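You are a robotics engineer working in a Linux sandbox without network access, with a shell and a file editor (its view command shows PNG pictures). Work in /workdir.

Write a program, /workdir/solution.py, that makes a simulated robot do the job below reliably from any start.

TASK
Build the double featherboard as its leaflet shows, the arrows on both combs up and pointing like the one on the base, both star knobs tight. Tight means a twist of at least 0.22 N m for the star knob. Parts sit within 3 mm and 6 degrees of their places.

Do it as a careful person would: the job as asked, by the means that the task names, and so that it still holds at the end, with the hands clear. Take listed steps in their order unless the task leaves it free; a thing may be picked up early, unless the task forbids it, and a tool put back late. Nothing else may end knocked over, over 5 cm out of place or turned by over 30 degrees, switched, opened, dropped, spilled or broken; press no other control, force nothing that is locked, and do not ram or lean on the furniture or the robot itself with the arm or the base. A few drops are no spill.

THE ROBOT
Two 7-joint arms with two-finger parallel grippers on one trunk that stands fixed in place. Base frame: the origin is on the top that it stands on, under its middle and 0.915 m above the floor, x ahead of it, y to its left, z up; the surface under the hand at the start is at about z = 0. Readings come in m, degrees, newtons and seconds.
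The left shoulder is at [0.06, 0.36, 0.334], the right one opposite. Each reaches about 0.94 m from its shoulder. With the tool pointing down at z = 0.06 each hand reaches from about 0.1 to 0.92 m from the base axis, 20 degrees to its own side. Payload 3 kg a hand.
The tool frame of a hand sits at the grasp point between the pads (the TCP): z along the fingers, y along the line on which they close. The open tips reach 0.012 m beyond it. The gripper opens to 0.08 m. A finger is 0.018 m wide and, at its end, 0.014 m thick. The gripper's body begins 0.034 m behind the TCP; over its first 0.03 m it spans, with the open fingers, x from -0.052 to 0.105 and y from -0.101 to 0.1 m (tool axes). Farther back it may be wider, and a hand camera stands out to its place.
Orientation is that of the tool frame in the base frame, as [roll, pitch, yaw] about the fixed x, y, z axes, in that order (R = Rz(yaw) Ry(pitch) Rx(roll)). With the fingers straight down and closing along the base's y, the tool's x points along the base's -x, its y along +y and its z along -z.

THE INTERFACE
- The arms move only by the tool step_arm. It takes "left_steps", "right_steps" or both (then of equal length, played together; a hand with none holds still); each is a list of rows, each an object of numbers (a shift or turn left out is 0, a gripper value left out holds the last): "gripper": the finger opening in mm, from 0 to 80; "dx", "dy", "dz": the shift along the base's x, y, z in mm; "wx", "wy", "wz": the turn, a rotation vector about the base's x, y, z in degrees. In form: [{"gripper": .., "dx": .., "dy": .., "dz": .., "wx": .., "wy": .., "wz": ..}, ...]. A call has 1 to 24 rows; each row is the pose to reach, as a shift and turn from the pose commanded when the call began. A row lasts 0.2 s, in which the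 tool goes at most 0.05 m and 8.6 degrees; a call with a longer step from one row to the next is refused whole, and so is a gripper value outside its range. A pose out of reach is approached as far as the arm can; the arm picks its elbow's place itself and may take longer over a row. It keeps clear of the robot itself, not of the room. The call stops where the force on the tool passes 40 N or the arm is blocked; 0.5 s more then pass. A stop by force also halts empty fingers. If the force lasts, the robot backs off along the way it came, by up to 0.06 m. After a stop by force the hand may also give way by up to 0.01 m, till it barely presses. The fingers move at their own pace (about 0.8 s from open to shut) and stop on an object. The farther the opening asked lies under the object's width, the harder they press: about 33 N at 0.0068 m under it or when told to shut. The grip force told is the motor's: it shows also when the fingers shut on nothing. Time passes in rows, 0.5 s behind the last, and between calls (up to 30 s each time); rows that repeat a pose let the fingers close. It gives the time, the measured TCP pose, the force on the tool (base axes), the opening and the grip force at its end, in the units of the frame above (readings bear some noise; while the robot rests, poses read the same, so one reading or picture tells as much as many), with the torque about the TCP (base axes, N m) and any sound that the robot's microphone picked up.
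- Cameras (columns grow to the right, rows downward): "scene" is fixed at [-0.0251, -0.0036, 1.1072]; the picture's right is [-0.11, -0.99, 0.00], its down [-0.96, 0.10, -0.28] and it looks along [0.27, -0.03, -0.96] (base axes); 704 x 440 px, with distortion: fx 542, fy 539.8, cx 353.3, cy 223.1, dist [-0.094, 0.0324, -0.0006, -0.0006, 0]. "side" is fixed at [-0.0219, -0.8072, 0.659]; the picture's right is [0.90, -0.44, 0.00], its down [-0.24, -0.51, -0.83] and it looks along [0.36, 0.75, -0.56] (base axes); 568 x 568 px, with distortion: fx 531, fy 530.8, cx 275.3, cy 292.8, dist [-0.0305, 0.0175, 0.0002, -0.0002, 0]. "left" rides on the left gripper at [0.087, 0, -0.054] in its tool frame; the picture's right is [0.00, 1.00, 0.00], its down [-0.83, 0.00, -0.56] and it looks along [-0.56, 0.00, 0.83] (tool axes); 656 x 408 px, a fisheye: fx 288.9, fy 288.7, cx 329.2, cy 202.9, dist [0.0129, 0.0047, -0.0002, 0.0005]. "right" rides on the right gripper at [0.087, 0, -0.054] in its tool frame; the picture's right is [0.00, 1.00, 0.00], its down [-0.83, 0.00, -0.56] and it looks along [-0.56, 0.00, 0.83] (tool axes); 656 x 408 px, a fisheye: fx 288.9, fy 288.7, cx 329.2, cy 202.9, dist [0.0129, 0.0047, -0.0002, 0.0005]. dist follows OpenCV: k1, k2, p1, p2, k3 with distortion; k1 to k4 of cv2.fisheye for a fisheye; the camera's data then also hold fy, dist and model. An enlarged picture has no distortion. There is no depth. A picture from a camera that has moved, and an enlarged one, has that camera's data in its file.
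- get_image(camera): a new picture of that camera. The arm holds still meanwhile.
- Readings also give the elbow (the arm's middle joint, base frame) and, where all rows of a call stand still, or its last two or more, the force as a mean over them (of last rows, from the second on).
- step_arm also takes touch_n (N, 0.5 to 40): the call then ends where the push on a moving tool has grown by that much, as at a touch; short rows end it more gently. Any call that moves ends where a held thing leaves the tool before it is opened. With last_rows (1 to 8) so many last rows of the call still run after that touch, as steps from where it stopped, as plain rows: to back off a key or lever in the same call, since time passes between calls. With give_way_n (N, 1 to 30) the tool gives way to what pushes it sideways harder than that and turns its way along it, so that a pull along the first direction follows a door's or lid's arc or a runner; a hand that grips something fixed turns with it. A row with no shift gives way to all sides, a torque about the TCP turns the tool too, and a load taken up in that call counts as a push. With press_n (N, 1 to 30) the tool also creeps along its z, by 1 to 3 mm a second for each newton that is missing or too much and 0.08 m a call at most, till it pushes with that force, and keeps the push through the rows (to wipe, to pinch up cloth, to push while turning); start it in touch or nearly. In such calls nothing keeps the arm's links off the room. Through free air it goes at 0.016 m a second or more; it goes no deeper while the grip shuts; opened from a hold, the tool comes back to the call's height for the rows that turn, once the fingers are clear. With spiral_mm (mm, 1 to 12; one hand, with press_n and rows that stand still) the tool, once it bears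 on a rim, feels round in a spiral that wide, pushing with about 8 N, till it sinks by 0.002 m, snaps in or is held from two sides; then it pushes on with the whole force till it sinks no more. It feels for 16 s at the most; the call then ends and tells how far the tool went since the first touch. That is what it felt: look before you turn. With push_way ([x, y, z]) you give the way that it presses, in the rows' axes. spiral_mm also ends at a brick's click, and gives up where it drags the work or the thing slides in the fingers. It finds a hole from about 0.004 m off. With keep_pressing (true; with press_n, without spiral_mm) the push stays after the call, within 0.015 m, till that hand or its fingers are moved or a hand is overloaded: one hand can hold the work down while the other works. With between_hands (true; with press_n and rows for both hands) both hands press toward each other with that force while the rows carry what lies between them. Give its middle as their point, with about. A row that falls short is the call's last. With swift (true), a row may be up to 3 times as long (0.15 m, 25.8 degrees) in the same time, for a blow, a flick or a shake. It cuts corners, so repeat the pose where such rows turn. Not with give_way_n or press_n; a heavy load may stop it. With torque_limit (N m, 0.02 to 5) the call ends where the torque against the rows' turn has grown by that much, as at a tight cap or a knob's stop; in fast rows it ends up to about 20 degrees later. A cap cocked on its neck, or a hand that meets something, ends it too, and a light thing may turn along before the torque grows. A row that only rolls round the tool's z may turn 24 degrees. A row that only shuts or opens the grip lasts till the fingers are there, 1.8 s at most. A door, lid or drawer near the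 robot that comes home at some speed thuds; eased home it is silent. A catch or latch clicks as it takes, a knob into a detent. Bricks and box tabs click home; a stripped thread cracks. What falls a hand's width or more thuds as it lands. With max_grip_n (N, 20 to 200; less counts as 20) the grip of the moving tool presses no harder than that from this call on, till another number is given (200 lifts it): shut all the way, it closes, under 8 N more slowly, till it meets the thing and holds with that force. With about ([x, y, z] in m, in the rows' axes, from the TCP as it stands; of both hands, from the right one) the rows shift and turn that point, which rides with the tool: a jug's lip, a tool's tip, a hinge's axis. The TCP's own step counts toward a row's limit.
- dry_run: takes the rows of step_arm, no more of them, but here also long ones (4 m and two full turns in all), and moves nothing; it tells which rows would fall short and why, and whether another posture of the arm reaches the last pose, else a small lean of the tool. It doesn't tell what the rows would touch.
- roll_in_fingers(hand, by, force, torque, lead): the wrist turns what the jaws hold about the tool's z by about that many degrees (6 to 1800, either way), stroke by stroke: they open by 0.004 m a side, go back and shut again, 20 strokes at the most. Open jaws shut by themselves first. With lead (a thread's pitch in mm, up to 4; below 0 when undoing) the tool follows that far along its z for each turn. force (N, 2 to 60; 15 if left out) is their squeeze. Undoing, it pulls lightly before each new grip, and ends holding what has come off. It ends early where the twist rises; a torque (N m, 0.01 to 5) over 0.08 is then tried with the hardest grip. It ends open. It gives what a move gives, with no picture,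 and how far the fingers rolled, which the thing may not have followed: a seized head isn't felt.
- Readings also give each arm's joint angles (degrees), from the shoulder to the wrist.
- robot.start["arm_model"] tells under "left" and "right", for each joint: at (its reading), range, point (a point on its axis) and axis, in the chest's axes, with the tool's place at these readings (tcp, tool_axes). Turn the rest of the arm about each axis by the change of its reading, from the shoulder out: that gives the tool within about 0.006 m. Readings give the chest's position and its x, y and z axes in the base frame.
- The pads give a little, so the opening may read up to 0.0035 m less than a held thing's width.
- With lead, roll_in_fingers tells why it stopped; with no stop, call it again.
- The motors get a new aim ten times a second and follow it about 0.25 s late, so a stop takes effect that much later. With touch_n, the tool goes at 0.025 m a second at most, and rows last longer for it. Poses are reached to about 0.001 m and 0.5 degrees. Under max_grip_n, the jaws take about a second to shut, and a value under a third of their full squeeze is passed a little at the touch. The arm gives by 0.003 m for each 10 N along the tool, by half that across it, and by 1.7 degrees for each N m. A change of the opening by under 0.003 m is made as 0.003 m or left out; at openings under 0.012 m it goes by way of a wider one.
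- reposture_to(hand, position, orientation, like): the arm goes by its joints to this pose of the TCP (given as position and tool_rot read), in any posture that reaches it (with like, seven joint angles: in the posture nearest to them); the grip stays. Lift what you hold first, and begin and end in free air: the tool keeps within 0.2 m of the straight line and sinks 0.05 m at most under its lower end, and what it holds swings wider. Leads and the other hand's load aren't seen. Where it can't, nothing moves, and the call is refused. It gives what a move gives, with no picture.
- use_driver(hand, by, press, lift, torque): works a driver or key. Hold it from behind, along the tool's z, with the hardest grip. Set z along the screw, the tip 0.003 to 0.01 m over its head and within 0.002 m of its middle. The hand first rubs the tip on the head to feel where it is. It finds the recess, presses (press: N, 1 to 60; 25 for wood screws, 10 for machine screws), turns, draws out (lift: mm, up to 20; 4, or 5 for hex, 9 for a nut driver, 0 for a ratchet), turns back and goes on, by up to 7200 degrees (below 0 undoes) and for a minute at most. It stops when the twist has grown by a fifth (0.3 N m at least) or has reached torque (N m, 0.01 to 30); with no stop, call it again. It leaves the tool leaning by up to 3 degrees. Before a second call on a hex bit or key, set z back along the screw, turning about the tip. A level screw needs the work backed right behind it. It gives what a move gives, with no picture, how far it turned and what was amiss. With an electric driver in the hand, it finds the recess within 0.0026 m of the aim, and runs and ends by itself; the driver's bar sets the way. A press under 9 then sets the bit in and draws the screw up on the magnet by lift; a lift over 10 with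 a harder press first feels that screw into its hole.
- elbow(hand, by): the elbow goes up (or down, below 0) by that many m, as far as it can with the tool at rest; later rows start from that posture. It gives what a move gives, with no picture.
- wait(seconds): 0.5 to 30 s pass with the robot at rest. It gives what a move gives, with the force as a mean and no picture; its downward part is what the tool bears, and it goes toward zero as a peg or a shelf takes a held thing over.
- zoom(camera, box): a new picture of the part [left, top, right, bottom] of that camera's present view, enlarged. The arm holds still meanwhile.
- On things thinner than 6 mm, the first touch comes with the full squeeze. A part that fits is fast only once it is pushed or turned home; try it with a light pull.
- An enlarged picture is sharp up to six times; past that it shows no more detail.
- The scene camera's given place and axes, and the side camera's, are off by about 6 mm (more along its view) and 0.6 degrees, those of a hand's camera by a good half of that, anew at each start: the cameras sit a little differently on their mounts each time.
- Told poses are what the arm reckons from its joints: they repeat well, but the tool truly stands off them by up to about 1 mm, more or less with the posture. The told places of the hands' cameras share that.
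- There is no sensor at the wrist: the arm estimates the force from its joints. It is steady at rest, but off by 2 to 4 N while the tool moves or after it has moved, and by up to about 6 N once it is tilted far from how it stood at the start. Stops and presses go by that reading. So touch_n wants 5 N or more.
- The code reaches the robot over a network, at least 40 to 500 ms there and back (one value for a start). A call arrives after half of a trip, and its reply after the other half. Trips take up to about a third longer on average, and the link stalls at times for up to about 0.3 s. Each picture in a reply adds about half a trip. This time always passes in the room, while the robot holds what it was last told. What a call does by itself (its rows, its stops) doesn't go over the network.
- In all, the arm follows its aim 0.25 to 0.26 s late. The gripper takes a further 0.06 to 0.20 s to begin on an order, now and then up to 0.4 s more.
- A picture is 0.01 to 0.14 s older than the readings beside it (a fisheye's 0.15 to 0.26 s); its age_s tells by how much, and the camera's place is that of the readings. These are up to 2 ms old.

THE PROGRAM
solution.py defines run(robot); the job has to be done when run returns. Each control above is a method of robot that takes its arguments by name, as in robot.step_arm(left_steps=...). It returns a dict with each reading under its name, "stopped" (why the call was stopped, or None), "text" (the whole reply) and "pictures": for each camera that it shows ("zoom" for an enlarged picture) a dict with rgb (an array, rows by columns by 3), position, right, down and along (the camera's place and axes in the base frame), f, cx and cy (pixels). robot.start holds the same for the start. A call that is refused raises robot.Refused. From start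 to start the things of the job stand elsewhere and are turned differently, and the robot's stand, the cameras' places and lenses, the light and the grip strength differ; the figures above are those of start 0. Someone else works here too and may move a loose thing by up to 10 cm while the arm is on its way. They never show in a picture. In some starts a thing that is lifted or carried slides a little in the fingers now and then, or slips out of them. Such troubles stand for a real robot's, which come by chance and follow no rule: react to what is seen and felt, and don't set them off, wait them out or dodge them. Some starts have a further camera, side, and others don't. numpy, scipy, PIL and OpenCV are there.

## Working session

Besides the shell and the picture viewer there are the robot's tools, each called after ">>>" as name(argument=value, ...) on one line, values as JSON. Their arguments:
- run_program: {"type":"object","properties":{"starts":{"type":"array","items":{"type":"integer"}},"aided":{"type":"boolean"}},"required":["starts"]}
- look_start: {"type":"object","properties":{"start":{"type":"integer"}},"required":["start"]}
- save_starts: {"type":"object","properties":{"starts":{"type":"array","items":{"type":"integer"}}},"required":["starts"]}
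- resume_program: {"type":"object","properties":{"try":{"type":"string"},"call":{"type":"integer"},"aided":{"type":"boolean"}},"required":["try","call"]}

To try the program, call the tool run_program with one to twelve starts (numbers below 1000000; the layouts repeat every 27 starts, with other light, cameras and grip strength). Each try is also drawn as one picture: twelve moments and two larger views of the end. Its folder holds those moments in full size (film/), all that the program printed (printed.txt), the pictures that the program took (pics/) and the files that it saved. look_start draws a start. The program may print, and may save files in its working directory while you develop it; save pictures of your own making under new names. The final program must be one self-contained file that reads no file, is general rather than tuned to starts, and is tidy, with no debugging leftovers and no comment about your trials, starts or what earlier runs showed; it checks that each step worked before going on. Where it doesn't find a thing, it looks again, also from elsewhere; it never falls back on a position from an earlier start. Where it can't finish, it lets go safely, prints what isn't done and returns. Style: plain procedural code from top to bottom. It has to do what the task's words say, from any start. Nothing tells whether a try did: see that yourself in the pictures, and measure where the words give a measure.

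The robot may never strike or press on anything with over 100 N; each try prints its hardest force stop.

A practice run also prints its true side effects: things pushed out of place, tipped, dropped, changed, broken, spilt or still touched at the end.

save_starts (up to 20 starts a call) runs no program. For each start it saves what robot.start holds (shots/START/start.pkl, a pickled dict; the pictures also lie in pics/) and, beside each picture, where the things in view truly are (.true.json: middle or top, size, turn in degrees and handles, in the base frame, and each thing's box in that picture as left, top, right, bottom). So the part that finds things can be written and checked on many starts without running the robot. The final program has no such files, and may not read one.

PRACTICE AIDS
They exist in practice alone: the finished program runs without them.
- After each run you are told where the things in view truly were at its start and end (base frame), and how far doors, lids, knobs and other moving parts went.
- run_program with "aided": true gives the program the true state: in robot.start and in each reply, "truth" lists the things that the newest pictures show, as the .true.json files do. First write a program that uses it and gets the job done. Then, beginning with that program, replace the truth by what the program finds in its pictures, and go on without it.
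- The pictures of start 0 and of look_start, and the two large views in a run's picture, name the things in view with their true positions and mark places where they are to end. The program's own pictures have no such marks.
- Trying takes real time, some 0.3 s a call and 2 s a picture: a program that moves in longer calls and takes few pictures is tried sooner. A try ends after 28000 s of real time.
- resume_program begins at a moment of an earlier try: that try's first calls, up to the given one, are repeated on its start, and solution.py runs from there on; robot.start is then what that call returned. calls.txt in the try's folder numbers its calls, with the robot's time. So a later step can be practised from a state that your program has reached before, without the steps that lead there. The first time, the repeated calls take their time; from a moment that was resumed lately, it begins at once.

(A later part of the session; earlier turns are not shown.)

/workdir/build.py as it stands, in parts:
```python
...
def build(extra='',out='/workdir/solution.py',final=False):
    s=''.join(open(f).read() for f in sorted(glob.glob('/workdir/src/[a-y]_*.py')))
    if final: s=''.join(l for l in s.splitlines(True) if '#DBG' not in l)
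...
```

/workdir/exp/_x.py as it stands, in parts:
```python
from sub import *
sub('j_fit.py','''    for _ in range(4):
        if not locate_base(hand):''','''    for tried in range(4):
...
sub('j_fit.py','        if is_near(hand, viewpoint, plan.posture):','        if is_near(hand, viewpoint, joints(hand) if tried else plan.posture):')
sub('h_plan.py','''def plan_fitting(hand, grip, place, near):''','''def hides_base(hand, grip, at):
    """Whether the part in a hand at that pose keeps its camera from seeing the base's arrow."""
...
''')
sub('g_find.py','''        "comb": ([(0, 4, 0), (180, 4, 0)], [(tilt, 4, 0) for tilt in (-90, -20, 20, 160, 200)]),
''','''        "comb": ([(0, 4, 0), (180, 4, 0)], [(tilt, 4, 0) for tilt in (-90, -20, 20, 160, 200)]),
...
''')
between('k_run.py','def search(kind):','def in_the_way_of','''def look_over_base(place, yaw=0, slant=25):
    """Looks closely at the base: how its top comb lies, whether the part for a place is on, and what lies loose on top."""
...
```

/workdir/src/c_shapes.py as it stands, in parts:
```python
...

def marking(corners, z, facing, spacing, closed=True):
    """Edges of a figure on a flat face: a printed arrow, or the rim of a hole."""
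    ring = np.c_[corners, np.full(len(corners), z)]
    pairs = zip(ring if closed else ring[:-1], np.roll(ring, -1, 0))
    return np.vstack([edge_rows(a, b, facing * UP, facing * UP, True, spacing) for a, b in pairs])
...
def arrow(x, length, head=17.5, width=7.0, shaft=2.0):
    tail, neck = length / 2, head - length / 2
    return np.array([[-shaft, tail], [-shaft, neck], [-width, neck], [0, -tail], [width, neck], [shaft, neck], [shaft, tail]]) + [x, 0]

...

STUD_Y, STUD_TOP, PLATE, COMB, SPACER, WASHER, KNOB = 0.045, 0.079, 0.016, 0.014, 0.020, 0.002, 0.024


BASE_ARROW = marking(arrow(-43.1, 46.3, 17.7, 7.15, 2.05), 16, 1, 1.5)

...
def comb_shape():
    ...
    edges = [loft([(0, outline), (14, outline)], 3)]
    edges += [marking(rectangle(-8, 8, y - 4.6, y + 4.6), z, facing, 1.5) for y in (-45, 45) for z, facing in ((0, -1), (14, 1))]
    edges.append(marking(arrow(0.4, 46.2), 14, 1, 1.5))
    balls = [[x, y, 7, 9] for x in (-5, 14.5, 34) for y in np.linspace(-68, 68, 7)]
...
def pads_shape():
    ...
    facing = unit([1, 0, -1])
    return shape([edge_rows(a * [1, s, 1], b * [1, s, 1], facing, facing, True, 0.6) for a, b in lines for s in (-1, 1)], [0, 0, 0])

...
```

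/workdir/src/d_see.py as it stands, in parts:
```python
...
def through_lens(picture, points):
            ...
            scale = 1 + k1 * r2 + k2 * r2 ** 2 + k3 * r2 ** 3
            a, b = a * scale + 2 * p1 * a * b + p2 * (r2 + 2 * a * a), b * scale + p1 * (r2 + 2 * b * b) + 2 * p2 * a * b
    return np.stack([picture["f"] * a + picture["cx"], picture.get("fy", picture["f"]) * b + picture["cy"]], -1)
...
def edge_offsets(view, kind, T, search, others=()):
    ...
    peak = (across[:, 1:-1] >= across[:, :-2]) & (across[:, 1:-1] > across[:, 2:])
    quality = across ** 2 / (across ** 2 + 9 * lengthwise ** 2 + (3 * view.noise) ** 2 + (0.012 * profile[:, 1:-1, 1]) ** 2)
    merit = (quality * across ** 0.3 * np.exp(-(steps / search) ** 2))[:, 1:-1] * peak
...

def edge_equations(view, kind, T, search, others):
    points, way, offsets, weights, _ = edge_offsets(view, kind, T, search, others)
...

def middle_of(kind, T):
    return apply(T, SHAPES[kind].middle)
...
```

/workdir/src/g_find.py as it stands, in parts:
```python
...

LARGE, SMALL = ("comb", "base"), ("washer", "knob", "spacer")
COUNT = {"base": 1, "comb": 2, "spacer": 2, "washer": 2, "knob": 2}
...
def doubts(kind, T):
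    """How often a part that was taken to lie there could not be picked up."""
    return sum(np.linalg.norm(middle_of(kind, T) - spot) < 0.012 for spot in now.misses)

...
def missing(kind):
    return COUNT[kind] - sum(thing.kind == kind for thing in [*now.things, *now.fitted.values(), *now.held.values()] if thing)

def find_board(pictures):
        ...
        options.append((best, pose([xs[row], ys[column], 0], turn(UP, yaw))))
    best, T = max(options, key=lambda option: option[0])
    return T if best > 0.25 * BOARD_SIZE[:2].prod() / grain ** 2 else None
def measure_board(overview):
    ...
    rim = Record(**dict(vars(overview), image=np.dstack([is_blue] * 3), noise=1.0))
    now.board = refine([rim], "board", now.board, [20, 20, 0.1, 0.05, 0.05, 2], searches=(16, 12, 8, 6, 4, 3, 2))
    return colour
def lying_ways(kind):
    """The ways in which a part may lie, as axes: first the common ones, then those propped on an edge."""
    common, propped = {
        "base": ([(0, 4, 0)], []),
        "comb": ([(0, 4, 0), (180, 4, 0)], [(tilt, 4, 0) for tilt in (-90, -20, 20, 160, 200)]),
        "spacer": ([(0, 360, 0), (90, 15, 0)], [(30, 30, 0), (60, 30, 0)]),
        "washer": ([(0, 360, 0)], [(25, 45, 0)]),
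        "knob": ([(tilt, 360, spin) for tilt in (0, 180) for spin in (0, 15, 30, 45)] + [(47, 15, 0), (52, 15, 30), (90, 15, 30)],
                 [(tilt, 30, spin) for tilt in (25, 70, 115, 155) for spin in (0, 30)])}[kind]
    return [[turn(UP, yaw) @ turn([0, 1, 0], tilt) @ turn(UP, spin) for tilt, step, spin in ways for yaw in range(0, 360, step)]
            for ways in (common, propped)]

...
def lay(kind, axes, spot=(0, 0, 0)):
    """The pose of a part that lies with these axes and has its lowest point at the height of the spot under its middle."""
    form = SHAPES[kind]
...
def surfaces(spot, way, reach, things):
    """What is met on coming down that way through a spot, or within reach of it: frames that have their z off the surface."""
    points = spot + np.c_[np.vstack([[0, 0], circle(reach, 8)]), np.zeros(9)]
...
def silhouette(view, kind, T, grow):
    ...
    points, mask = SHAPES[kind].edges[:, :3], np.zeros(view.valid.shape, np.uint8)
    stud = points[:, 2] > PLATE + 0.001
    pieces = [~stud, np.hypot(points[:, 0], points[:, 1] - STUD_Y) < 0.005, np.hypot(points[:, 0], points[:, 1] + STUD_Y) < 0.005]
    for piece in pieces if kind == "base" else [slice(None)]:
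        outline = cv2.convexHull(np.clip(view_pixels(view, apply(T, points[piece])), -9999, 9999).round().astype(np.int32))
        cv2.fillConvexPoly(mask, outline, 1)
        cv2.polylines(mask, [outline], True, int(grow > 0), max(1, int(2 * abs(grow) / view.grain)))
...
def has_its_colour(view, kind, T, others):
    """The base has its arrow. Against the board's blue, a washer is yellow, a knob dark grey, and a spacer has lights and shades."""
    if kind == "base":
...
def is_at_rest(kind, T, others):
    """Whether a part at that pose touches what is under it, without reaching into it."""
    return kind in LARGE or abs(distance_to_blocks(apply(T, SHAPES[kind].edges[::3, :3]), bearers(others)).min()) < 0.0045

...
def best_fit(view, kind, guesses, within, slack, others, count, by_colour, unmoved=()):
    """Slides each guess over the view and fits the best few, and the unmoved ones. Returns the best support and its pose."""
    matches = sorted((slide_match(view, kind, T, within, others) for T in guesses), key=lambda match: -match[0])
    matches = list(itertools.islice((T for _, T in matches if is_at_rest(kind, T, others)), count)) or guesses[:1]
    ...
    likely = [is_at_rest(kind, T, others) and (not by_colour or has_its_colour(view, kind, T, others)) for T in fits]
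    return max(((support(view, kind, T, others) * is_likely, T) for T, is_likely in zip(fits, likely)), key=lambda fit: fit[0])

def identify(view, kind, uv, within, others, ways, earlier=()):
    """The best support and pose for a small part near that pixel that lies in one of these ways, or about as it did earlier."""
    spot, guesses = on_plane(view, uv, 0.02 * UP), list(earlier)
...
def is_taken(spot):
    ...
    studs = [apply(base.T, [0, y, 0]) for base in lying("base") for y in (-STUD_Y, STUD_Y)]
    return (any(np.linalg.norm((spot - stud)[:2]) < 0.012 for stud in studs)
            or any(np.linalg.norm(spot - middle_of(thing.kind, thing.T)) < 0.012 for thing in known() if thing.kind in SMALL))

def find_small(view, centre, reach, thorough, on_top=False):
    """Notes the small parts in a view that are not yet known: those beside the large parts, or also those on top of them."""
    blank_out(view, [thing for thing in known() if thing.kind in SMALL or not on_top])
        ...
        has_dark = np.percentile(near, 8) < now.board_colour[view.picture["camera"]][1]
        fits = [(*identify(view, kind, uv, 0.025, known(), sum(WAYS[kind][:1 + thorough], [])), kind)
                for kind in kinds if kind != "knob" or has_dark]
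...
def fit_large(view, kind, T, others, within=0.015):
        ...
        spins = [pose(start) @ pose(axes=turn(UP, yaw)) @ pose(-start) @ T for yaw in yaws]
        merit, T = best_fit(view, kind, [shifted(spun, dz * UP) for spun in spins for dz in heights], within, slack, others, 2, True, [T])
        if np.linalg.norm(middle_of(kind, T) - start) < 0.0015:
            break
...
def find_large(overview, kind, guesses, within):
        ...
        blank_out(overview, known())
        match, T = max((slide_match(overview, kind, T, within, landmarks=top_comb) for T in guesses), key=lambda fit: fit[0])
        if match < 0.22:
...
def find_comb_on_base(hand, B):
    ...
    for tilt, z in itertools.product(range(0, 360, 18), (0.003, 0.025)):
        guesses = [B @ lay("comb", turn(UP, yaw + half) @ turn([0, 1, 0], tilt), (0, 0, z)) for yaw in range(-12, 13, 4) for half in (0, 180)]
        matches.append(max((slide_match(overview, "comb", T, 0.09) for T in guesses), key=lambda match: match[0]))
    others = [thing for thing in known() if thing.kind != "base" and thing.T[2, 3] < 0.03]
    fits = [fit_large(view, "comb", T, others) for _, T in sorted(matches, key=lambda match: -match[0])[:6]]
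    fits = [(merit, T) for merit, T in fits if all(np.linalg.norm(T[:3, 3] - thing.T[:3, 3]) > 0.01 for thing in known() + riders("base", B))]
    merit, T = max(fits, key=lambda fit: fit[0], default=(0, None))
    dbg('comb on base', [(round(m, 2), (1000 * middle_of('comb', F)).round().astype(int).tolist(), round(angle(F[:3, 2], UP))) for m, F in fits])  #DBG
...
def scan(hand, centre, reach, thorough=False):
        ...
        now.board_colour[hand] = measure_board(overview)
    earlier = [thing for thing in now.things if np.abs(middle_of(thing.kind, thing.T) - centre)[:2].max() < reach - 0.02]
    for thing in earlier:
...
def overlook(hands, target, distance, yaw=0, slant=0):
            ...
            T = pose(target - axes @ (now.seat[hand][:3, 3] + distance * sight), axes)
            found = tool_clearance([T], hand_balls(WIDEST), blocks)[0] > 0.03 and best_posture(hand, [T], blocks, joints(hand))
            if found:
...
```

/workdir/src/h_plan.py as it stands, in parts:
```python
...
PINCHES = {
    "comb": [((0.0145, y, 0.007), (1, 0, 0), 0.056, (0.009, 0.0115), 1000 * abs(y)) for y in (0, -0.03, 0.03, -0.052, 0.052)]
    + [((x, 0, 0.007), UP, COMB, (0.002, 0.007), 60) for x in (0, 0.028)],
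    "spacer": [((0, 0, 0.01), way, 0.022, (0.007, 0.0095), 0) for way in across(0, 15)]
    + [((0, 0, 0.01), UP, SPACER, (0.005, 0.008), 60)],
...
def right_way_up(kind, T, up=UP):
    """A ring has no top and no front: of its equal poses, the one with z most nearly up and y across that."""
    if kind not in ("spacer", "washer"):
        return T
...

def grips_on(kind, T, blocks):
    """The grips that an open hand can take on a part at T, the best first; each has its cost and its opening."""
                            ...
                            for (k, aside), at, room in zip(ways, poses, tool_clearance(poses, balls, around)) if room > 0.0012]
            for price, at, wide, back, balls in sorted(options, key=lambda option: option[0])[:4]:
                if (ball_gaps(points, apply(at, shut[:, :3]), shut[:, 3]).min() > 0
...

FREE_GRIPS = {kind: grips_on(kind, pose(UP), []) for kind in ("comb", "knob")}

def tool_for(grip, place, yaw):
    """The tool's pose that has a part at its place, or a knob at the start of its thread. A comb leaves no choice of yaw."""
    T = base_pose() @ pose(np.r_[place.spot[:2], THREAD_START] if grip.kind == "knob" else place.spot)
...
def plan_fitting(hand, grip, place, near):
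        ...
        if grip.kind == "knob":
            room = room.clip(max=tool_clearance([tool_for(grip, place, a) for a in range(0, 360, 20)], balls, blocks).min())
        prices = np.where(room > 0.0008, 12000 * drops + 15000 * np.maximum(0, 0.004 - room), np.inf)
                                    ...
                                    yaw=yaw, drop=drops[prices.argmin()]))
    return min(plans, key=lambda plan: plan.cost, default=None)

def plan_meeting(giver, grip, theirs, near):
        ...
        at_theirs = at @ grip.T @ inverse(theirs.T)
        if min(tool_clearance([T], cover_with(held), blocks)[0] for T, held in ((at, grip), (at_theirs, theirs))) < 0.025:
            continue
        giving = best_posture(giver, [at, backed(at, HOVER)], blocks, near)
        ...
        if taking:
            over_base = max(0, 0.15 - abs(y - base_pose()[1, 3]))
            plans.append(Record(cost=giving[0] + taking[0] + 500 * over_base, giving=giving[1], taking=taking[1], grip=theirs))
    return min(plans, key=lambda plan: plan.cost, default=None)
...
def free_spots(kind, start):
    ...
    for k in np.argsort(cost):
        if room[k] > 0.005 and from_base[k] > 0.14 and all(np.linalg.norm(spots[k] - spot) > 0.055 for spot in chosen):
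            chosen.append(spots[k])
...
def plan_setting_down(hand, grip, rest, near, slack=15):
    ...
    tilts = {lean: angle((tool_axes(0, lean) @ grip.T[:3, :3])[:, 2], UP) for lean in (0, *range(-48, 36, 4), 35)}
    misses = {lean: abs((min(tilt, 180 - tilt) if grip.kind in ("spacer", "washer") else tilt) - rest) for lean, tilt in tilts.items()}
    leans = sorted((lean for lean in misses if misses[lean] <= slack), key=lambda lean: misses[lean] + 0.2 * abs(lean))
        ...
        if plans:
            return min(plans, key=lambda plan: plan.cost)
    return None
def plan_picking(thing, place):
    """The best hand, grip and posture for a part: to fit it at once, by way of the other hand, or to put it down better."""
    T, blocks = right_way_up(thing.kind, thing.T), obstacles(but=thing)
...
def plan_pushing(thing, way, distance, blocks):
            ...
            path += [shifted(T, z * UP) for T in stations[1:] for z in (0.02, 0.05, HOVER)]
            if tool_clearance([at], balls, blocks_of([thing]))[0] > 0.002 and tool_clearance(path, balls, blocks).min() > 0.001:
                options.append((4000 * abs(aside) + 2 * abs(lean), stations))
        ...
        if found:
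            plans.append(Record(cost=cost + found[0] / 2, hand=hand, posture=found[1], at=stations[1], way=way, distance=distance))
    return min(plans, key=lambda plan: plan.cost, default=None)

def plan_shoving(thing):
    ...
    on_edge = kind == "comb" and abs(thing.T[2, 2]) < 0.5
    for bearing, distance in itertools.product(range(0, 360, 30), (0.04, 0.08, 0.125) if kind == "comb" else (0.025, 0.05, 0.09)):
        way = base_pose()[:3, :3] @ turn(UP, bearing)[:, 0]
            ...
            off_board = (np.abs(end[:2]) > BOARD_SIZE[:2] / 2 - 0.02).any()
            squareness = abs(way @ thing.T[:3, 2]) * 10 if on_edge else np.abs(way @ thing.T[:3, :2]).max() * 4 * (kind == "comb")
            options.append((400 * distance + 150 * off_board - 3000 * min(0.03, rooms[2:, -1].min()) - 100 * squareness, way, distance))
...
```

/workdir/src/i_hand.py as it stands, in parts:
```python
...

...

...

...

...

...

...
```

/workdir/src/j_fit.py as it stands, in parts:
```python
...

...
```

```bash
cd /workdir; cp -r src src_v5; cat > exp/tidy1.py <<'E'
import re,glob
def sub(p,a,b,n=1):
    p='/workdir/src/'+p; s=open(p).read(); assert s.count(a)>=1,(p,a); open(p,'w').write(s.replace(a,b))
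# helpers
sub('a_head.py','''

# ---------------------------------------------------------------- geometry
''','''

def best_of(options):
    """Of tuples that begin with a merit, the one with the highest."""
    return max(options, key=lambda option: option[0])


def best_first(options):
    return sorted(options, key=lambda option: -option[0])


def cheapest_first(options):
    return sorted(options, key=lambda option: option[0])


def cheapest(plans):
    return min(plans, key=lambda plan: plan.cost, default=None)


# ---------------------------------------------------------------- geometry
''')
sub('a_head.py','''def angle(a, b):''','''def apart(a, b):
    return np.linalg.norm(a - b)


def angle(a, b):''')
sub('a_head.py','np.linalg.norm(a[:3, 3] - b[:3, 3]) < 0.03','apart(a[:3, 3], b[:3, 3]) < 0.03')
# arms
sub('b_arm.py','''        apart = joint_distance(chain[-1][:, None], further[None])
        chain.append(further[apart.argmin(1)])
        chain = [q[apart.min(1) < 40] for q in chain]''','''        jumps = joint_distance(chain[-1][:, None], further[None])
        chain.append(further[jumps.argmin(1)])
        chain = [q[jumps.min(1) < 40] for q in chain]''')
sub('b_arm.py','''    return np.hypot(aside, np.maximum(points[..., 2] - 0.35, 0)) - np.interp(points[..., 2], [0.14, 0.25], [0.104, 0.112])''',
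'''    radius = np.interp(points[..., 2], [0.14, 0.25], [0.104, 0.112])
    return np.hypot(aside, np.maximum(points[..., 2] - 0.35, 0)) - radius''')
sub('b_arm.py','"""Calls the robot and sees to it that the hands still have what they held. Returns why it stopped early, or None."""','"""Calls the robot and checks that the hands still have what they held. Returns why it stopped early, or None."""')
sub('b_arm.py','''    tries = [(side, q) for lift in (0.05, 0.1, 0.18) for side in (0, 1) for q in raised(hand, trees[side][0][0], lift * UP)]''',
'''    tries = [(side, q) for lift in (0.05, 0.1, 0.18) for side, end in enumerate((start, goal))
             for q in raised(hand, end, lift * UP)]''')
sub('b_arm.py','''        stopped = command("reposture_to", hand=hand, position=T[:3, 3].tolist(), orientation=angles.tolist(), like=posture.tolist())''',
'''        stopped = command("reposture_to", hand=hand, position=T[:3, 3].tolist(), orientation=angles.tolist(),
                          like=posture.tolist())''')
sub('b_arm.py','''        shares = [min(1.0, k / count) for k in range(1, count + rest + 1)][:24]
        rows = [dict(zip(("dx", "dy", "dz", "wx", "wy", "wz"), (np.r_[1000 * shift, spin] * s).tolist())) for s in shares]
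        stopped = play(hand, rows, **options)
        to_go = np.linalg.norm(tool(hand)[:3, 3] - T[:3, 3])''','''        steps = [np.r_[1000 * shift, spin] * min(1.0, k / count) for k in range(1, count + rest + 1)][:24]
        rows = [dict(zip(("dx", "dy", "dz", "wx", "wy", "wz"), step.tolist())) for step in steps]
        stopped = play(hand, rows, **options)
        to_go = apart(tool(hand)[:3, 3], T[:3, 3])''')
sub('b_arm.py','follow_way(hand, max(options, key=lambda option: option[0])[1])','follow_way(hand, best_of(options)[1])')
# shapes
sub('c_shapes.py','''    return np.array([[-shaft, tail], [-shaft, neck], [-width, neck], [0, -tail], [width, neck], [shaft, neck], [shaft, tail]]) + [x, 0]''',
'''    corners = [[-shaft, tail], [-shaft, neck], [-width, neck], [0, -tail], [width, neck], [shaft, neck], [shaft, tail]]
    return np.array(corners) + [x, 0]''')
sub('c_shapes.py','''    edges += [marking(rectangle(-8, 8, y - 4.6, y + 4.6), z, facing, 1.5) for y in (-45, 45) for z, facing in ((0, -1), (14, 1))]''',
'''    edges += [marking(rectangle(-8, 8, y - 4.6, y + 4.6), z, facing, 1.5)
              for y in (-45, 45) for z, facing in ((0, -1), (14, 1))]''')
sub('c_shapes.py','''    return shape([edge_rows(a * [1, s, 1], b * [1, s, 1], facing, facing, True, 0.6) for a, b in lines for s in (-1, 1)], [0, 0, 0])''',
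'''    edges = [edge_rows(a * [1, s, 1], b * [1, s, 1], facing, facing, True, 0.6) for a, b in lines for s in (-1, 1)]
    return shape(edges, [0, 0, 0])''')
sub('c_shapes.py','''STUD_Y, STUD_TOP, PLATE, COMB, SPACER, WASHER, KNOB = 0.045, 0.079, 0.016, 0.014, 0.020, 0.002, 0.024


BASE_ARROW''','''# In m: where the studs stand and end, and how thick the parts are.
STUD_Y, STUD_TOP = 0.045, 0.079
PLATE, COMB, SPACER, WASHER = 0.016, 0.014, 0.020, 0.002
BASE_ARROW''')
sub('c_shapes.py','''def marking(corners, z, facing, spacing, closed=True):''','''def marking(corners, z, facing, spacing):''')
sub('c_shapes.py','''    pairs = zip(ring if closed else ring[:-1], np.roll(ring, -1, 0))''','''    pairs = zip(ring, np.roll(ring, -1, 0))''')
# seeing
sub('d_see.py','''            a, b = a * scale + 2 * p1 * a * b + p2 * (r2 + 2 * a * a), b * scale + p1 * (r2 + 2 * b * b) + 2 * p2 * a * b''',
'''            a, b = (a * scale + 2 * p1 * a * b + p2 * (r2 + 2 * a * a),
                    b * scale + 2 * p2 * a * b + p1 * (r2 + 2 * b * b))''')
sub('d_see.py','''    quality = across ** 2 / (across ** 2 + 9 * lengthwise ** 2 + (3 * view.noise) ** 2 + (0.012 * profile[:, 1:-1, 1]) ** 2)''',
'''    clutter = 9 * lengthwise ** 2 + (3 * view.noise) ** 2 + (0.012 * profile[:, 1:-1, 1]) ** 2
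    quality = across ** 2 / (across ** 2 + clutter)''')
s=open('/workdir/src/d_see.py').read()
a=s.index('def edge_equations('); b=s.index('def middle_of(')
s=s[:a]+'''def refine(view, kind, start, slack, frame=np.eye(3), searches=(8, 5, 4, 3, 2, 2), others=()):
    """Moves a part's pose till its edges lie on the picture's edges, which it seeks so many pixels wide.

    slack says how far it may stray from the start: three shifts (mm), three turns (degrees), in the frame's axes.
    """
    T, stiffness = start, np.diag(np.r_[np.array(slack[:3]) / 1000, np.radians(slack[3:])] ** -2.0)
    for search in searches:
        middle = middle_of(kind, T)
        strayed = np.r_[(middle - middle_of(kind, start)) @ frame,
                        Rotation.from_matrix(T[:3, :3] @ start[:3, :3].T).as_rotvec() @ frame]
        points, way, offsets, weights, _ = edge_offsets(view, kind, T, search, others)
        weights = weights / (1 + (offsets / (0.35 * search * view.grain)) ** 2) ** 2 / (2 * view.grain) ** 2
        J = np.c_[way @ frame, np.cross(points - middle, way) @ frame]
        step = np.linalg.solve(stiffness + J.T @ (J * weights[:, None]), J.T @ (weights * offsets) - stiffness @ strayed)
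        T = pose(middle) @ nudge(np.r_[frame @ step[:3], frame @ step[3:]]) @ pose(-middle) @ T
    return T


'''.replace('''        step = np.linalg.solve(stiffness + J.T @ (J * weights[:, None]), J.T @ (weights * offsets) - stiffness @ strayed)
''','''        pull = J.T @ (weights * offsets) - stiffness @ strayed
        step = np.linalg.solve(stiffness + J.T @ (J * weights[:, None]), pull)
''')+s[b:]
open('/workdir/src/d_see.py','w').write(s)
for f in glob.glob('/workdir/src/*.py'):
    s=open(f).read(); s=s.replace('refine([view], ','refine(view, ').replace('refine([rim], ','refine(rim, '); open(f,'w').write(s)
sub('f_look.py','max(matches, key=lambda match: match[0])[1]','best_of(matches)[1]')
# finding
g='g_find.py'
sub(g,'np.linalg.norm(middle_of(kind, T) - spot) < 0.012','apart(middle_of(kind, T), spot) < 0.012')
sub(g,'''    return COUNT[kind] - sum(thing.kind == kind for thing in [*now.things, *now.fitted.values(), *now.held.values()] if thing)''',
'''    parts = [*now.things, *now.fitted.values(), *filter(None, now.held.values())]
    return COUNT[kind] - sum(part.kind == kind for part in parts)''')
sub(g,'best, T = max(options, key=lambda option: option[0])','best, T = best_of(options)')
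sub(g,'''    """The ways in which a part may lie, as axes: first the common ones, then those propped on an edge."""
''','''    """The ways in which a part may lie, as axes: first the common ones, then those propped on an edge.

    The table gives the tilt, the step in which it is turned round, and the spin about its own axis.
    """
''')
sub(g,'''        "knob": ([(tilt, 360, spin) for tilt in (0, 180) for spin in (0, 15, 30, 45)] + [(47, 15, 0), (52, 15, 30), (90, 15, 30)],''',
'''        "knob": ([(tilt, 360, spin) for tilt in (0, 180) for spin in (0, 15, 30, 45)]
                 + [(47, 15, 0), (52, 15, 30), (90, 15, 30)],''')
sub(g,'''    return [[turn(UP, yaw) @ turn([0, 1, 0], tilt) @ turn(UP, spin) for tilt, step, spin in ways for yaw in range(0, 360, step)]
            for ways in (common, propped)]''','''    return [[turn(UP, yaw) @ turn([0, 1, 0], tilt) @ turn(UP, spin)
             for tilt, step, spin in ways for yaw in range(0, 360, step)] for ways in (common, common + propped)]''')
sub(g,'first the common ones, then those propped on an edge.','the common ones, and all with those propped on an edge.')
sub(g,'sum(WAYS[kind][:1 + thorough], [])','WAYS[kind][thorough]')
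sub(g,'"""The pose of a part that lies with these axes and has its lowest point at the height of the spot under its middle."""','"""The pose of a part that lies with these axes over a spot, its lowest point at the height of that."""')
sub(g,'"""What is met on coming down that way through a spot, or within reach of it: frames that have their z off the surface."""','"""What is met on coming down that way through a spot or within reach of it, as frames with z off the surface."""')
sub(g,'''    stud = points[:, 2] > PLATE + 0.001
    pieces = [~stud, np.hypot(points[:, 0], points[:, 1] - STUD_Y) < 0.005, np.hypot(points[:, 0], points[:, 1] + STUD_Y) < 0.005]
    for piece in pieces if kind == "base" else [slice(None)]:
        outline = cv2.convexHull(np.clip(view_pixels(view, apply(T, points[piece])), -9999, 9999).round().astype(np.int32))
''','''    uv = np.clip(view_pixels(view, apply(T, points)), -9999, 9999).round().astype(np.int32)
    studs = [np.hypot(points[:, 0], points[:, 1] - y) < 0.005 for y in (-STUD_Y, STUD_Y)]
    for piece in [points[:, 2] < PLATE + 0.001, *studs] if kind == "base" else [slice(None)]:
        outline = cv2.convexHull(uv[piece])
''')
sub(g,'''    """The base has its arrow. Against the board's blue, a washer is yellow, a knob dark grey, and a spacer has lights and shades."""''',
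'''    """The base has its arrow. Beside the board, a washer is yellow, a knob dark grey, a spacer light with shades."""''')
sub(g,'''    return kind in LARGE or abs(distance_to_blocks(apply(T, SHAPES[kind].edges[::3, :3]), bearers(others)).min()) < 0.0045''',
'''    points = apply(T, SHAPES[kind].edges[::3, :3])
    return kind in LARGE or abs(distance_to_blocks(points, bearers(others)).min()) < 0.0045''')
sub(g,'"""Slides each guess over the view and fits the best few, and the unmoved ones. Returns the best support and its pose."""','"""Slides the guesses over the view; fits the best few and the unmoved ones. Returns the best support and pose."""')
sub(g,'matches = sorted((slide_match(view, kind, T, within, others) for T in guesses), key=lambda match: -match[0])','matches = best_first(slide_match(view, kind, T, within, others) for T in guesses)')
sub(g,'refine(view, kind, T, slack, searches=(8, 5, 4, 3, 2, 2), others=others)','refine(view, kind, T, slack, others=others)')
sub(g,'return max(((support(view, kind, T, others) * is_likely, T) for T, is_likely in zip(fits, likely)), key=lambda fit: fit[0])','return best_of((support(view, kind, T, others) * is_likely, T) for T, is_likely in zip(fits, likely))')
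sub(g,'"""The best support and pose for a small part near that pixel that lies in one of these ways, or about as it did earlier."""','"""The best support and pose for a small part near that pixel that lies in one of these ways, or as earlier."""')
sub(g,'''    return (any(np.linalg.norm((spot - stud)[:2]) < 0.012 for stud in studs)
            or any(np.linalg.norm(spot - middle_of(thing.kind, thing.T)) < 0.012 for thing in known() if thing.kind in SMALL))''',
'''    return (any(apart(spot[:2], stud[:2]) < 0.012 for stud in studs)
            or any(apart(spot, middle_of(thing.kind, thing.T)) < 0.012 for thing in known() if thing.kind in SMALL))''')
sub(g,'"""Notes the small parts in a view that are not yet known: those beside the large parts, or also those on top of them."""','"""Notes the small parts in a view that are not yet known: those beside the large parts, or also on top of them."""')
sub(g,'''        merit, T = best_fit(view, kind, [shifted(spun, dz * UP) for spun in spins for dz in heights], within, slack, others, 2, True, [T])
        if np.linalg.norm(middle_of(kind, T) - start) < 0.0015:''','''        guesses = [shifted(spun, dz * UP) for spun in spins for dz in heights]
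        merit, T = best_fit(view, kind, guesses, within, slack, others, 2, by_colour=True, unmoved=[T])
        if apart(middle_of(kind, T), start) < 0.0015:''')
sub(g,'match, T = max((slide_match(overview, kind, T, within, landmarks=top_comb) for T in guesses), key=lambda fit: fit[0])','match, T = best_of(slide_match(overview, kind, T, within, landmarks=top_comb) for T in guesses)')
sub(g,'''        guesses = [B @ lay("comb", turn(UP, yaw + half) @ turn([0, 1, 0], tilt), (0, 0, z)) for yaw in range(-12, 13, 4) for half in (0, 180)]
        matches.append(max((slide_match(overview, "comb", T, 0.09) for T in guesses), key=lambda match: match[0]))''',
'''        guesses = [B @ lay("comb", turn(UP, yaw + half) @ turn([0, 1, 0], tilt), (0, 0, z))
                   for yaw in range(-12, 13, 4) for half in (0, 180)]
        matches.append(best_of(slide_match(overview, "comb", T, 0.09) for T in guesses))''')
sub(g,'''for _, T in sorted(matches, key=lambda match: -match[0])[:6]]
    fits = [(merit, T) for merit, T in fits if all(np.linalg.norm(T[:3, 3] - thing.T[:3, 3]) > 0.01 for thing in known() + riders("base", B))]
    merit, T = max(fits, key=lambda fit: fit[0], default=(0, None))''','''for _, T in best_first(matches)[:6]]
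    taken = [thing.T[:3, 3] for thing in known() + riders("base", B)]
    merit, T = best_of([(0, None)] + [fit for fit in fits if all(apart(fit[1][:3, 3], spot) > 0.01 for spot in taken)])''')
sub(g,'''    earlier = [thing for thing in now.things if np.abs(middle_of(thing.kind, thing.T) - centre)[:2].max() < reach - 0.02]''',
'''    earlier = [one for one in now.things if np.abs(middle_of(one.kind, one.T) - centre)[:2].max() < reach - 0.02]''')
sub(g,'''            found = tool_clearance([T], hand_balls(WIDEST), blocks)[0] > 0.03 and best_posture(hand, [T], blocks, joints(hand))''',
'''            has_room = tool_clearance([T], hand_balls(WIDEST), blocks)[0] > 0.03
            found = has_room and best_posture(hand, [T], blocks, joints(hand))''')
sub(g,'_, hand, posture = min(options, key=lambda option: option[0])','_, hand, posture = cheapest_first(options)[0]')
# planning
h='h_plan.py'
sub(h,'''    "comb": [((0.0145, y, 0.007), (1, 0, 0), 0.056, (0.009, 0.0115), 1000 * abs(y)) for y in (0, -0.03, 0.03, -0.052, 0.052)]
''','''    "comb": [((0.0145, y, 0.007), (1, 0, 0), 0.056, (0.009, 0.0115), 1000 * abs(y))
             for y in (0, -0.03, 0.03, -0.052, 0.052)]
''')
s=open('/workdir/src/'+h).read()
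a=s.index('def grips_on('); b=s.index('FREE_GRIPS = ')
s=s[:a]+'''def grip_at(kind, T, pinch, axes, blocks):
    """The best grip on a part at T for a hand with these axes that closes on that pinch, or None."""
    point, _, width, backs, _ = pinch
    around = blocks + [(T @ KNOB_HEAD[0], KNOB_HEAD[1])] * (width == HUB)
    # Leaning fingers that stand on the ground reach a flat part only with their low corner.
    slope = axes[:, 0] @ T[:3, 2]
    ways = [(k, aside) for k in range(len(backs)) for aside in (0, -0.004, 0.004, -0.007, 0.007)
            if backs[k] < FINGERTIP or 0.009 * abs(slope) - aside * slope < 0.0008]
    poses, options = [pose(apply(T, point) + axes @ [aside, 0, -backs[k]], axes) for k, aside in ways], []
    for spare in (0.018, 0.008):
        balls = hand_balls(min(width + spare, WIDEST))
        for (k, aside), at, room in zip(ways, poses, tool_clearance(poses, balls, around)):
            cost = 60 * k + 8000 * abs(aside) + 5000 * (0.018 - spare) + 20000 * max(0, 0.005 - room)
            options += [(cost, at, spare, backs[k], balls)] if room > 0.0012 else []
    points, shut = apply(T, SHAPES[kind].edges[::2, :3]), hand_balls(width + 0.004)
    for cost, at, spare, back, balls in cheapest_first(options)[:4]:
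        way_in = tool_clearance([backed(at, d) for d in (0.02, 0.05, HOVER)], balls, blocks)
        if (way_in > (0.002, 0.004, 0.012)).all() and ball_gaps(points, apply(at, shut[:, :3]), shut[:, 3]).min() > 0:
            return Record(kind=kind, T=inverse(at) @ T, width=width, opening=width + spare, cost=cost,
                          feels=back > FINGERTIP)
    return None


def grips_on(kind, T, blocks):
    """The grips that an open hand can take on a part at T, the best first; each has its cost and its opening."""
    grips, blocks = [], [one for one in blocks if distance_to_blocks(T[None, :3, 3], [one])[0] < 0.25]
    for pinch in PINCHES[kind]:
        way = T[:3, :3] @ pinch[1]
        for y, lean in itertools.product((way, -way) if abs(way[2]) < 0.35 else (), LEANS):
            z = unit(y * y[2] - UP)
            grip = grip_at(kind, T, pinch, np.c_[np.cross(y, z), y, z] @ turn([0, 1, 0], -lean), blocks)
            if grip:
                grip.cost += pinch[4] + 2 * abs(lean)
                grips.append(grip)
    return sorted(grips, key=lambda grip: grip.cost)


'''+s[b:]
open('/workdir/src/'+h,'w').write(s)
sub(h,'''"""The tool's pose that has a part at its place, or a knob at the start of its thread. A comb leaves no choice of yaw."""''','''"""The tool's pose that has a part at its place, or a knob at the start of its thread. A comb fixes the yaw."""''')
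sub(h,'''            room = room.clip(max=tool_clearance([tool_for(grip, place, a) for a in range(0, 360, 20)], balls, blocks).min())''',
'''            full_turn = [tool_for(grip, place, a) for a in range(0, 360, 20)]
            room = room.clip(max=tool_clearance(full_turn, balls, blocks).min())''')
sub(h,'min(plans, key=lambda plan: plan.cost, default=None)','cheapest(plans)')
sub(h,'min(plans, key=lambda plan: plan.cost)','cheapest(plans)')
sub(h,'sorted(options, key=lambda option: option[0])','cheapest_first(options)')
sub(h,'''        if min(tool_clearance([T], cover_with(held), blocks)[0] for T, held in ((at, grip), (at_theirs, theirs))) < 0.025:
''','''        rooms = [tool_clearance([T], cover_with(held), blocks)[0] for T, held in ((at, grip), (at_theirs, theirs))]
        if min(rooms) < 0.025:
''')
sub(h,'''            over_base = max(0, 0.15 - abs(y - base_pose()[1, 3]))
            plans.append(Record(cost=giving[0] + taking[0] + 500 * over_base, giving=giving[1], taking=taking[1], grip=theirs))''',
'''            cost = giving[0] + taking[0] + 500 * max(0, 0.15 - abs(y - base_pose()[1, 3]))
            plans.append(Record(cost=cost, giving=giving[1], taking=taking[1], grip=theirs))''')
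sub(h,'all(np.linalg.norm(spots[k] - spot) > 0.055','all(apart(spots[k], spot) > 0.055')
sub(h,'''    misses = {lean: abs((min(tilt, 180 - tilt) if grip.kind in ("spacer", "washer") else tilt) - rest) for lean, tilt in tilts.items()}''',
'''    misses = {lean: abs((min(tilt, 180 - tilt) if grip.kind in RINGS else tilt) - rest) for lean, tilt in tilts.items()}''')
sub(h,'if kind not in ("spacer", "washer"):','if kind not in RINGS:')
sub('g_find.py','LARGE, SMALL = ("comb", "base"), ("washer", "knob", "spacer")','LARGE, SMALL, RINGS = ("comb", "base"), ("washer", "knob", "spacer"), ("washer", "spacer")')
sub(h,'"""The best hand, grip and posture for a part: to fit it at once, by way of the other hand, or to put it down better."""','"""The best hand, grip and posture for a part: to fit it, to pass it to the other hand, or to put it down better."""')
sub(h,'''            if tool_clearance([at], balls, blocks_of([thing]))[0] > 0.002 and tool_clearance(path, balls, blocks).min() > 0.001:''',
'''            starts_clear = tool_clearance([at], balls, blocks_of([thing]))[0] > 0.002
            if starts_clear and tool_clearance(path, balls, blocks).min() > 0.001:''')
sub(h,'''            plans.append(Record(cost=cost + found[0] / 2, hand=hand, posture=found[1], at=stations[1], way=way, distance=distance))''',
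'''            plans.append(Record(cost=cost + found[0] / 2, hand=hand, posture=found[1], at=stations[1],
                                way=way, distance=distance))''')
sub(h,'''    for bearing, distance in itertools.product(range(0, 360, 30), (0.04, 0.08, 0.125) if kind == "comb" else (0.025, 0.05, 0.09)):''',
'''    distances = (0.04, 0.08, 0.125) if kind == "comb" else (0.025, 0.05, 0.09)
    for bearing, distance in itertools.product(range(0, 360, 30), distances):''')
sub(h,'''            squareness = abs(way @ thing.T[:3, 2]) * 10 if on_edge else np.abs(way @ thing.T[:3, :2]).max() * 4 * (kind == "comb")
            options.append((400 * distance + 150 * off_board - 3000 * min(0.03, rooms[2:, -1].min()) - 100 * squareness, way, distance))''',
'''            squareness = 10 * abs(way @ thing.T[:3, 2]) if on_edge else 4 * np.abs(way @ thing.T[:3, :2]).max()
            gain = 3000 * min(0.03, rooms[2:, -1].min()) + 100 * squareness * (kind == "comb")
            options.append((400 * distance + 150 * off_board - gain, way, distance))''')
# handling
i='i_hand.py'
sub(i,'np.linalg.norm(middle_of(kind, one.T) - middle_of(kind, T)) < 0.01]','apart(middle_of(kind, one.T), middle_of(kind, T)) < 0.01]')
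sub(i,'[T for _, T in sorted(matches, key=lambda match: -match[0])]','[T for _, T in best_first(matches)]')
sub(i,'''    def fitted(guess):
        T = refine(view, kind, guess, [2, 0.5, 2, 4 if kind == "washer" else 1, 6, 2], at[:3, :3], searches=(12, 8, 5, 3, 2, 2))
''','''    slack = [2, 0.5, 2, 4 if kind == "washer" else 1, 6, 2]

    def fitted(guess):
        T = refine(view, kind, guess, slack, at[:3, :3], searches=(12, 8, 5, 3, 2, 2))
''')
sub(i,'''SHAPES[kind].radius + 0.015)

    slack = [2''','''SHAPES[kind].radius + 0.015)
    slack = [2''')
sub(i,'''        guesses = (guess for guess in slid_poses(view.picture, kind, T, at) if kind != "washer" or has_its_colour(view, kind, guess, ()))
        merit, T = max([(merit + 0.08, T), *map(fitted, [T, *itertools.islice(guesses, 6)])], key=lambda fit: fit[0])''',
'''        guesses = [guess for guess in slid_poses(view.picture, kind, T, at)
                   if kind != "washer" or has_its_colour(view, kind, guess, ())]
        merit, T = best_of([(merit + 0.08, T)] + [fitted(guess) for guess in [T] + guesses[:6]])''')
sub(i,'return np.linalg.norm(tool(hand)[:3, 3] - T[:3, 3]) < 0.003','return apart(tool(hand)[:3, 3], T[:3, 3]) < 0.003')
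sub(i,'''    now.held[hand] = Record(kind=grip.kind, width=opening(hand), T=shifted(grip.T, (inverse(tool(hand)) @ at)[:3, 3] * [1, 0, 1]))''',
'''    short_by = (inverse(tool(hand)) @ at)[:3, 3]
    now.held[hand] = Record(kind=grip.kind, width=opening(hand), T=shifted(grip.T, short_by * [1, 0, 1]))''')
sub(i,'''        follow_way(taker, (best_posture(taker, [backed(at, HOVER), at], obstacles(), joints(taker)) or (0, plan.taking))[1])''',
'''        found = best_posture(taker, [backed(at, HOVER), at], obstacles(), joints(taker))
        follow_way(taker, found[1] if found else plan.taking)''')
sub(i,'def hand_over(giver, place, plan):','def hand_over(giver, plan):')
sub('k_run.py','hand_over(hand, place, plan)','hand_over(hand, plan)')
# fitting
j='j_fit.py'
sub(j,'''    others = known(but=base) + [Record(kind=grip.kind, T=tool(holder) @ grip.T) for holder, grip in now.held.items() if grip]''',
'''    in_hands = [Record(kind=grip.kind, T=tool(holder) @ grip.T) for holder, grip in now.held.items() if grip]
    others = known(but=base) + in_hands''')
sub(j,'np.linalg.norm(middle_of(kind, thing.T) - middle) > 0.014]','apart(middle_of(kind, thing.T), middle) > 0.014]')
sub(j,'merit, T = max(((support(view, kind, T, others), T) for T in fits), key=lambda fit: fit[0])','merit, T = best_of((support(view, kind, T, others), T) for T in fits)')
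sub(j,'''    off = T[:3, 3] - place.spot
    sits = merit > FAIR[kind] - 0.1 and np.hypot(*off[:2]) < 0.004 and -0.003 < off[2] < (0.011 if kind == "knob" else 0.006)''',
'''    off, highest = T[:3, 3] - place.spot, 0.011 if kind == "knob" else 0.006
    sits = merit > FAIR[kind] - 0.1 and np.hypot(*off[:2]) < 0.004 and -0.003 < off[2] < highest''')
sub(j,'T=T if kind in ("knob", "comb") else pose(place.spot))','T=pose(place.spot) if kind in RINGS else T)')
sub(j,'''"""From the viewpoint, brings the part's hole over the stud and lowers it till the stud is in it. Tells whether it is."""''','''"""From the viewpoint, brings the part's hole over the stud and lowers it. Tells whether the stud went in."""''')
sub(j,'''    Tells whether the knob prised the fingers apart, which takes more twist than is asked, and whether the twist read high.
''','''    Tells whether it prised the fingers apart, which takes more twist than is asked, and whether the twist read high.
''')
sub(j,'''    options = [(best_posture(hand, [above, shifted(above, -0.045 * UP)], obstacles(), joints(hand)), hand) for hand in HANDS]
''','''    stations = [above, shifted(above, -0.045 * UP)]
    options = [(best_posture(hand, stations, obstacles(), joints(hand)), hand) for hand in HANDS]
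''')
sub(j,'_, hand, posture = min(options, key=lambda option: option[0])','_, hand, posture = cheapest_first(options)[0]')
k='k_run.py'
sub(k,'"""Looks closely at the base: how its top comb lies, whether the part for a place is on, and what lies loose on top."""','"""Looks closely at the base: whether the part for a place is on, how the top comb lies, what lies loose on top."""')
sub(k,'''    space = mm_block(-42, 71, -80, 80, -5, 200) if place.kind == "comb" else mm_block(x - 38, x + 38, y - 38, y + 38, z + 1, 200)
''','''    bounds = (-42, 71, -80, 80, -5) if place.kind == "comb" else (x - 38, x + 38, y - 38, y + 38, z + 1)
    space = mm_block(*bounds, 200)
''')
sub(k,'np.linalg.norm(base_pose()[:3, 3] - target) < 0.2','apart(base_pose()[:3, 3], target) < 0.2')
E
python3 exp/tidy1.py && python3 build.py && for f in src/[a-k]_*.py; do awk -v f=$f 'length>120 && !/#DBG/ {print f":"NR":"$0}' $f; done; python3 -c "import core"; grep -n "\bapart\b *=\|\bcheapest\b *=\|best_of *=" src/*.py
```

```text
(no output)
```

```bash
cd /workdir; ls; ls runs | tail -20; wc -l src/*.py solution.py; cat exp/p1.sh; cat story.sh; cat build.py
```

```text
__pycache__
brief.py
build.py
core.py
dev.py
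dims.py
dims2.py
dims3.py
exp
fit0.pkl
fit1.pkl
grid.py
kin.py
lib.py
mont.py
pics
runs
shots
solution.py
src
src_v0
src_v1
src_v2
src_v3
src_v4
src_v5
start0
story.sh
viz
036_start113
036_start115
036_start117
036_start120
036_start128
036_start129
036_start132
036_start134
038_start135
038_start136
038_start137
038_start138
038_start139
038_start140
038_start141
038_start142
038_start143
038_start144
038_start145
038_start155
   131 src/a_head.py
    15 src/a_zdbg.py
   404 src/b_arm.py
   124 src/c_shapes.py
   247 src/d_see.py
    50 src/e_room.py
    60 src/f_look.py
   317 src/g_find.py
   321 src/h_plan.py
   193 src/i_hand.py
   303 src/j_fit.py
   191 src/k_run.py
  2356 solution.py
  4712 total
export OMP_NUM_THREADS=1 OPENBLAS_NUM_THREADS=1
python3 p1.py 0 > p1a.txt & python3 p1.py 1 > p1b.txt; wait
cat p1a.txt p1b.txt | sort -n | python3 -c "
import sys,re
for l in sys.stdin:
    h,*r=l.strip().split(' ',2); parts=r[1].split(' | ')
    s=' | '.join(re.sub(r' [\d.]+s$','',p) for p in parts if 'FAIL' in p or not re.match(r'.:.f l(\d|10|11) g\d\d? c(-?\d\d?|[123]\d\d) ',p) and not re.match(r'c:.h l\d+ g\d\d? ',p))
    if s: print(h,r[0],s)"
grep -E 'DROP|^At |shove|put down|inspect.*True|Stopping|watch|STOP.*(force|left the|block)|SPIRAL|plan |grasp.*False|Looking|While|centre|^\{' $(ls $1/log.txt $1/printed.txt 2>/dev/null | head -1) | cut -c1-${2:-170}
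import glob,sys
def build(extra='',out='/workdir/solution.py',final=False):
    s=''.join(open(f).read() for f in sorted(glob.glob('/workdir/src/[a-y]_*.py')))
    if final: s=''.join(l for l in s.splitlines(True) if '#DBG' not in l)
    s=s.rstrip('\n')+'\n'
    open(out,'w').write(s+('\n\n'+extra if extra else ''))
if __name__=='__main__':
    if sys.argv[1:]==['final']: build(final=True)
    else: build(open(sys.argv[1]).read() if len(sys.argv)>1 else '')
    build('','/workdir/core.py')
```

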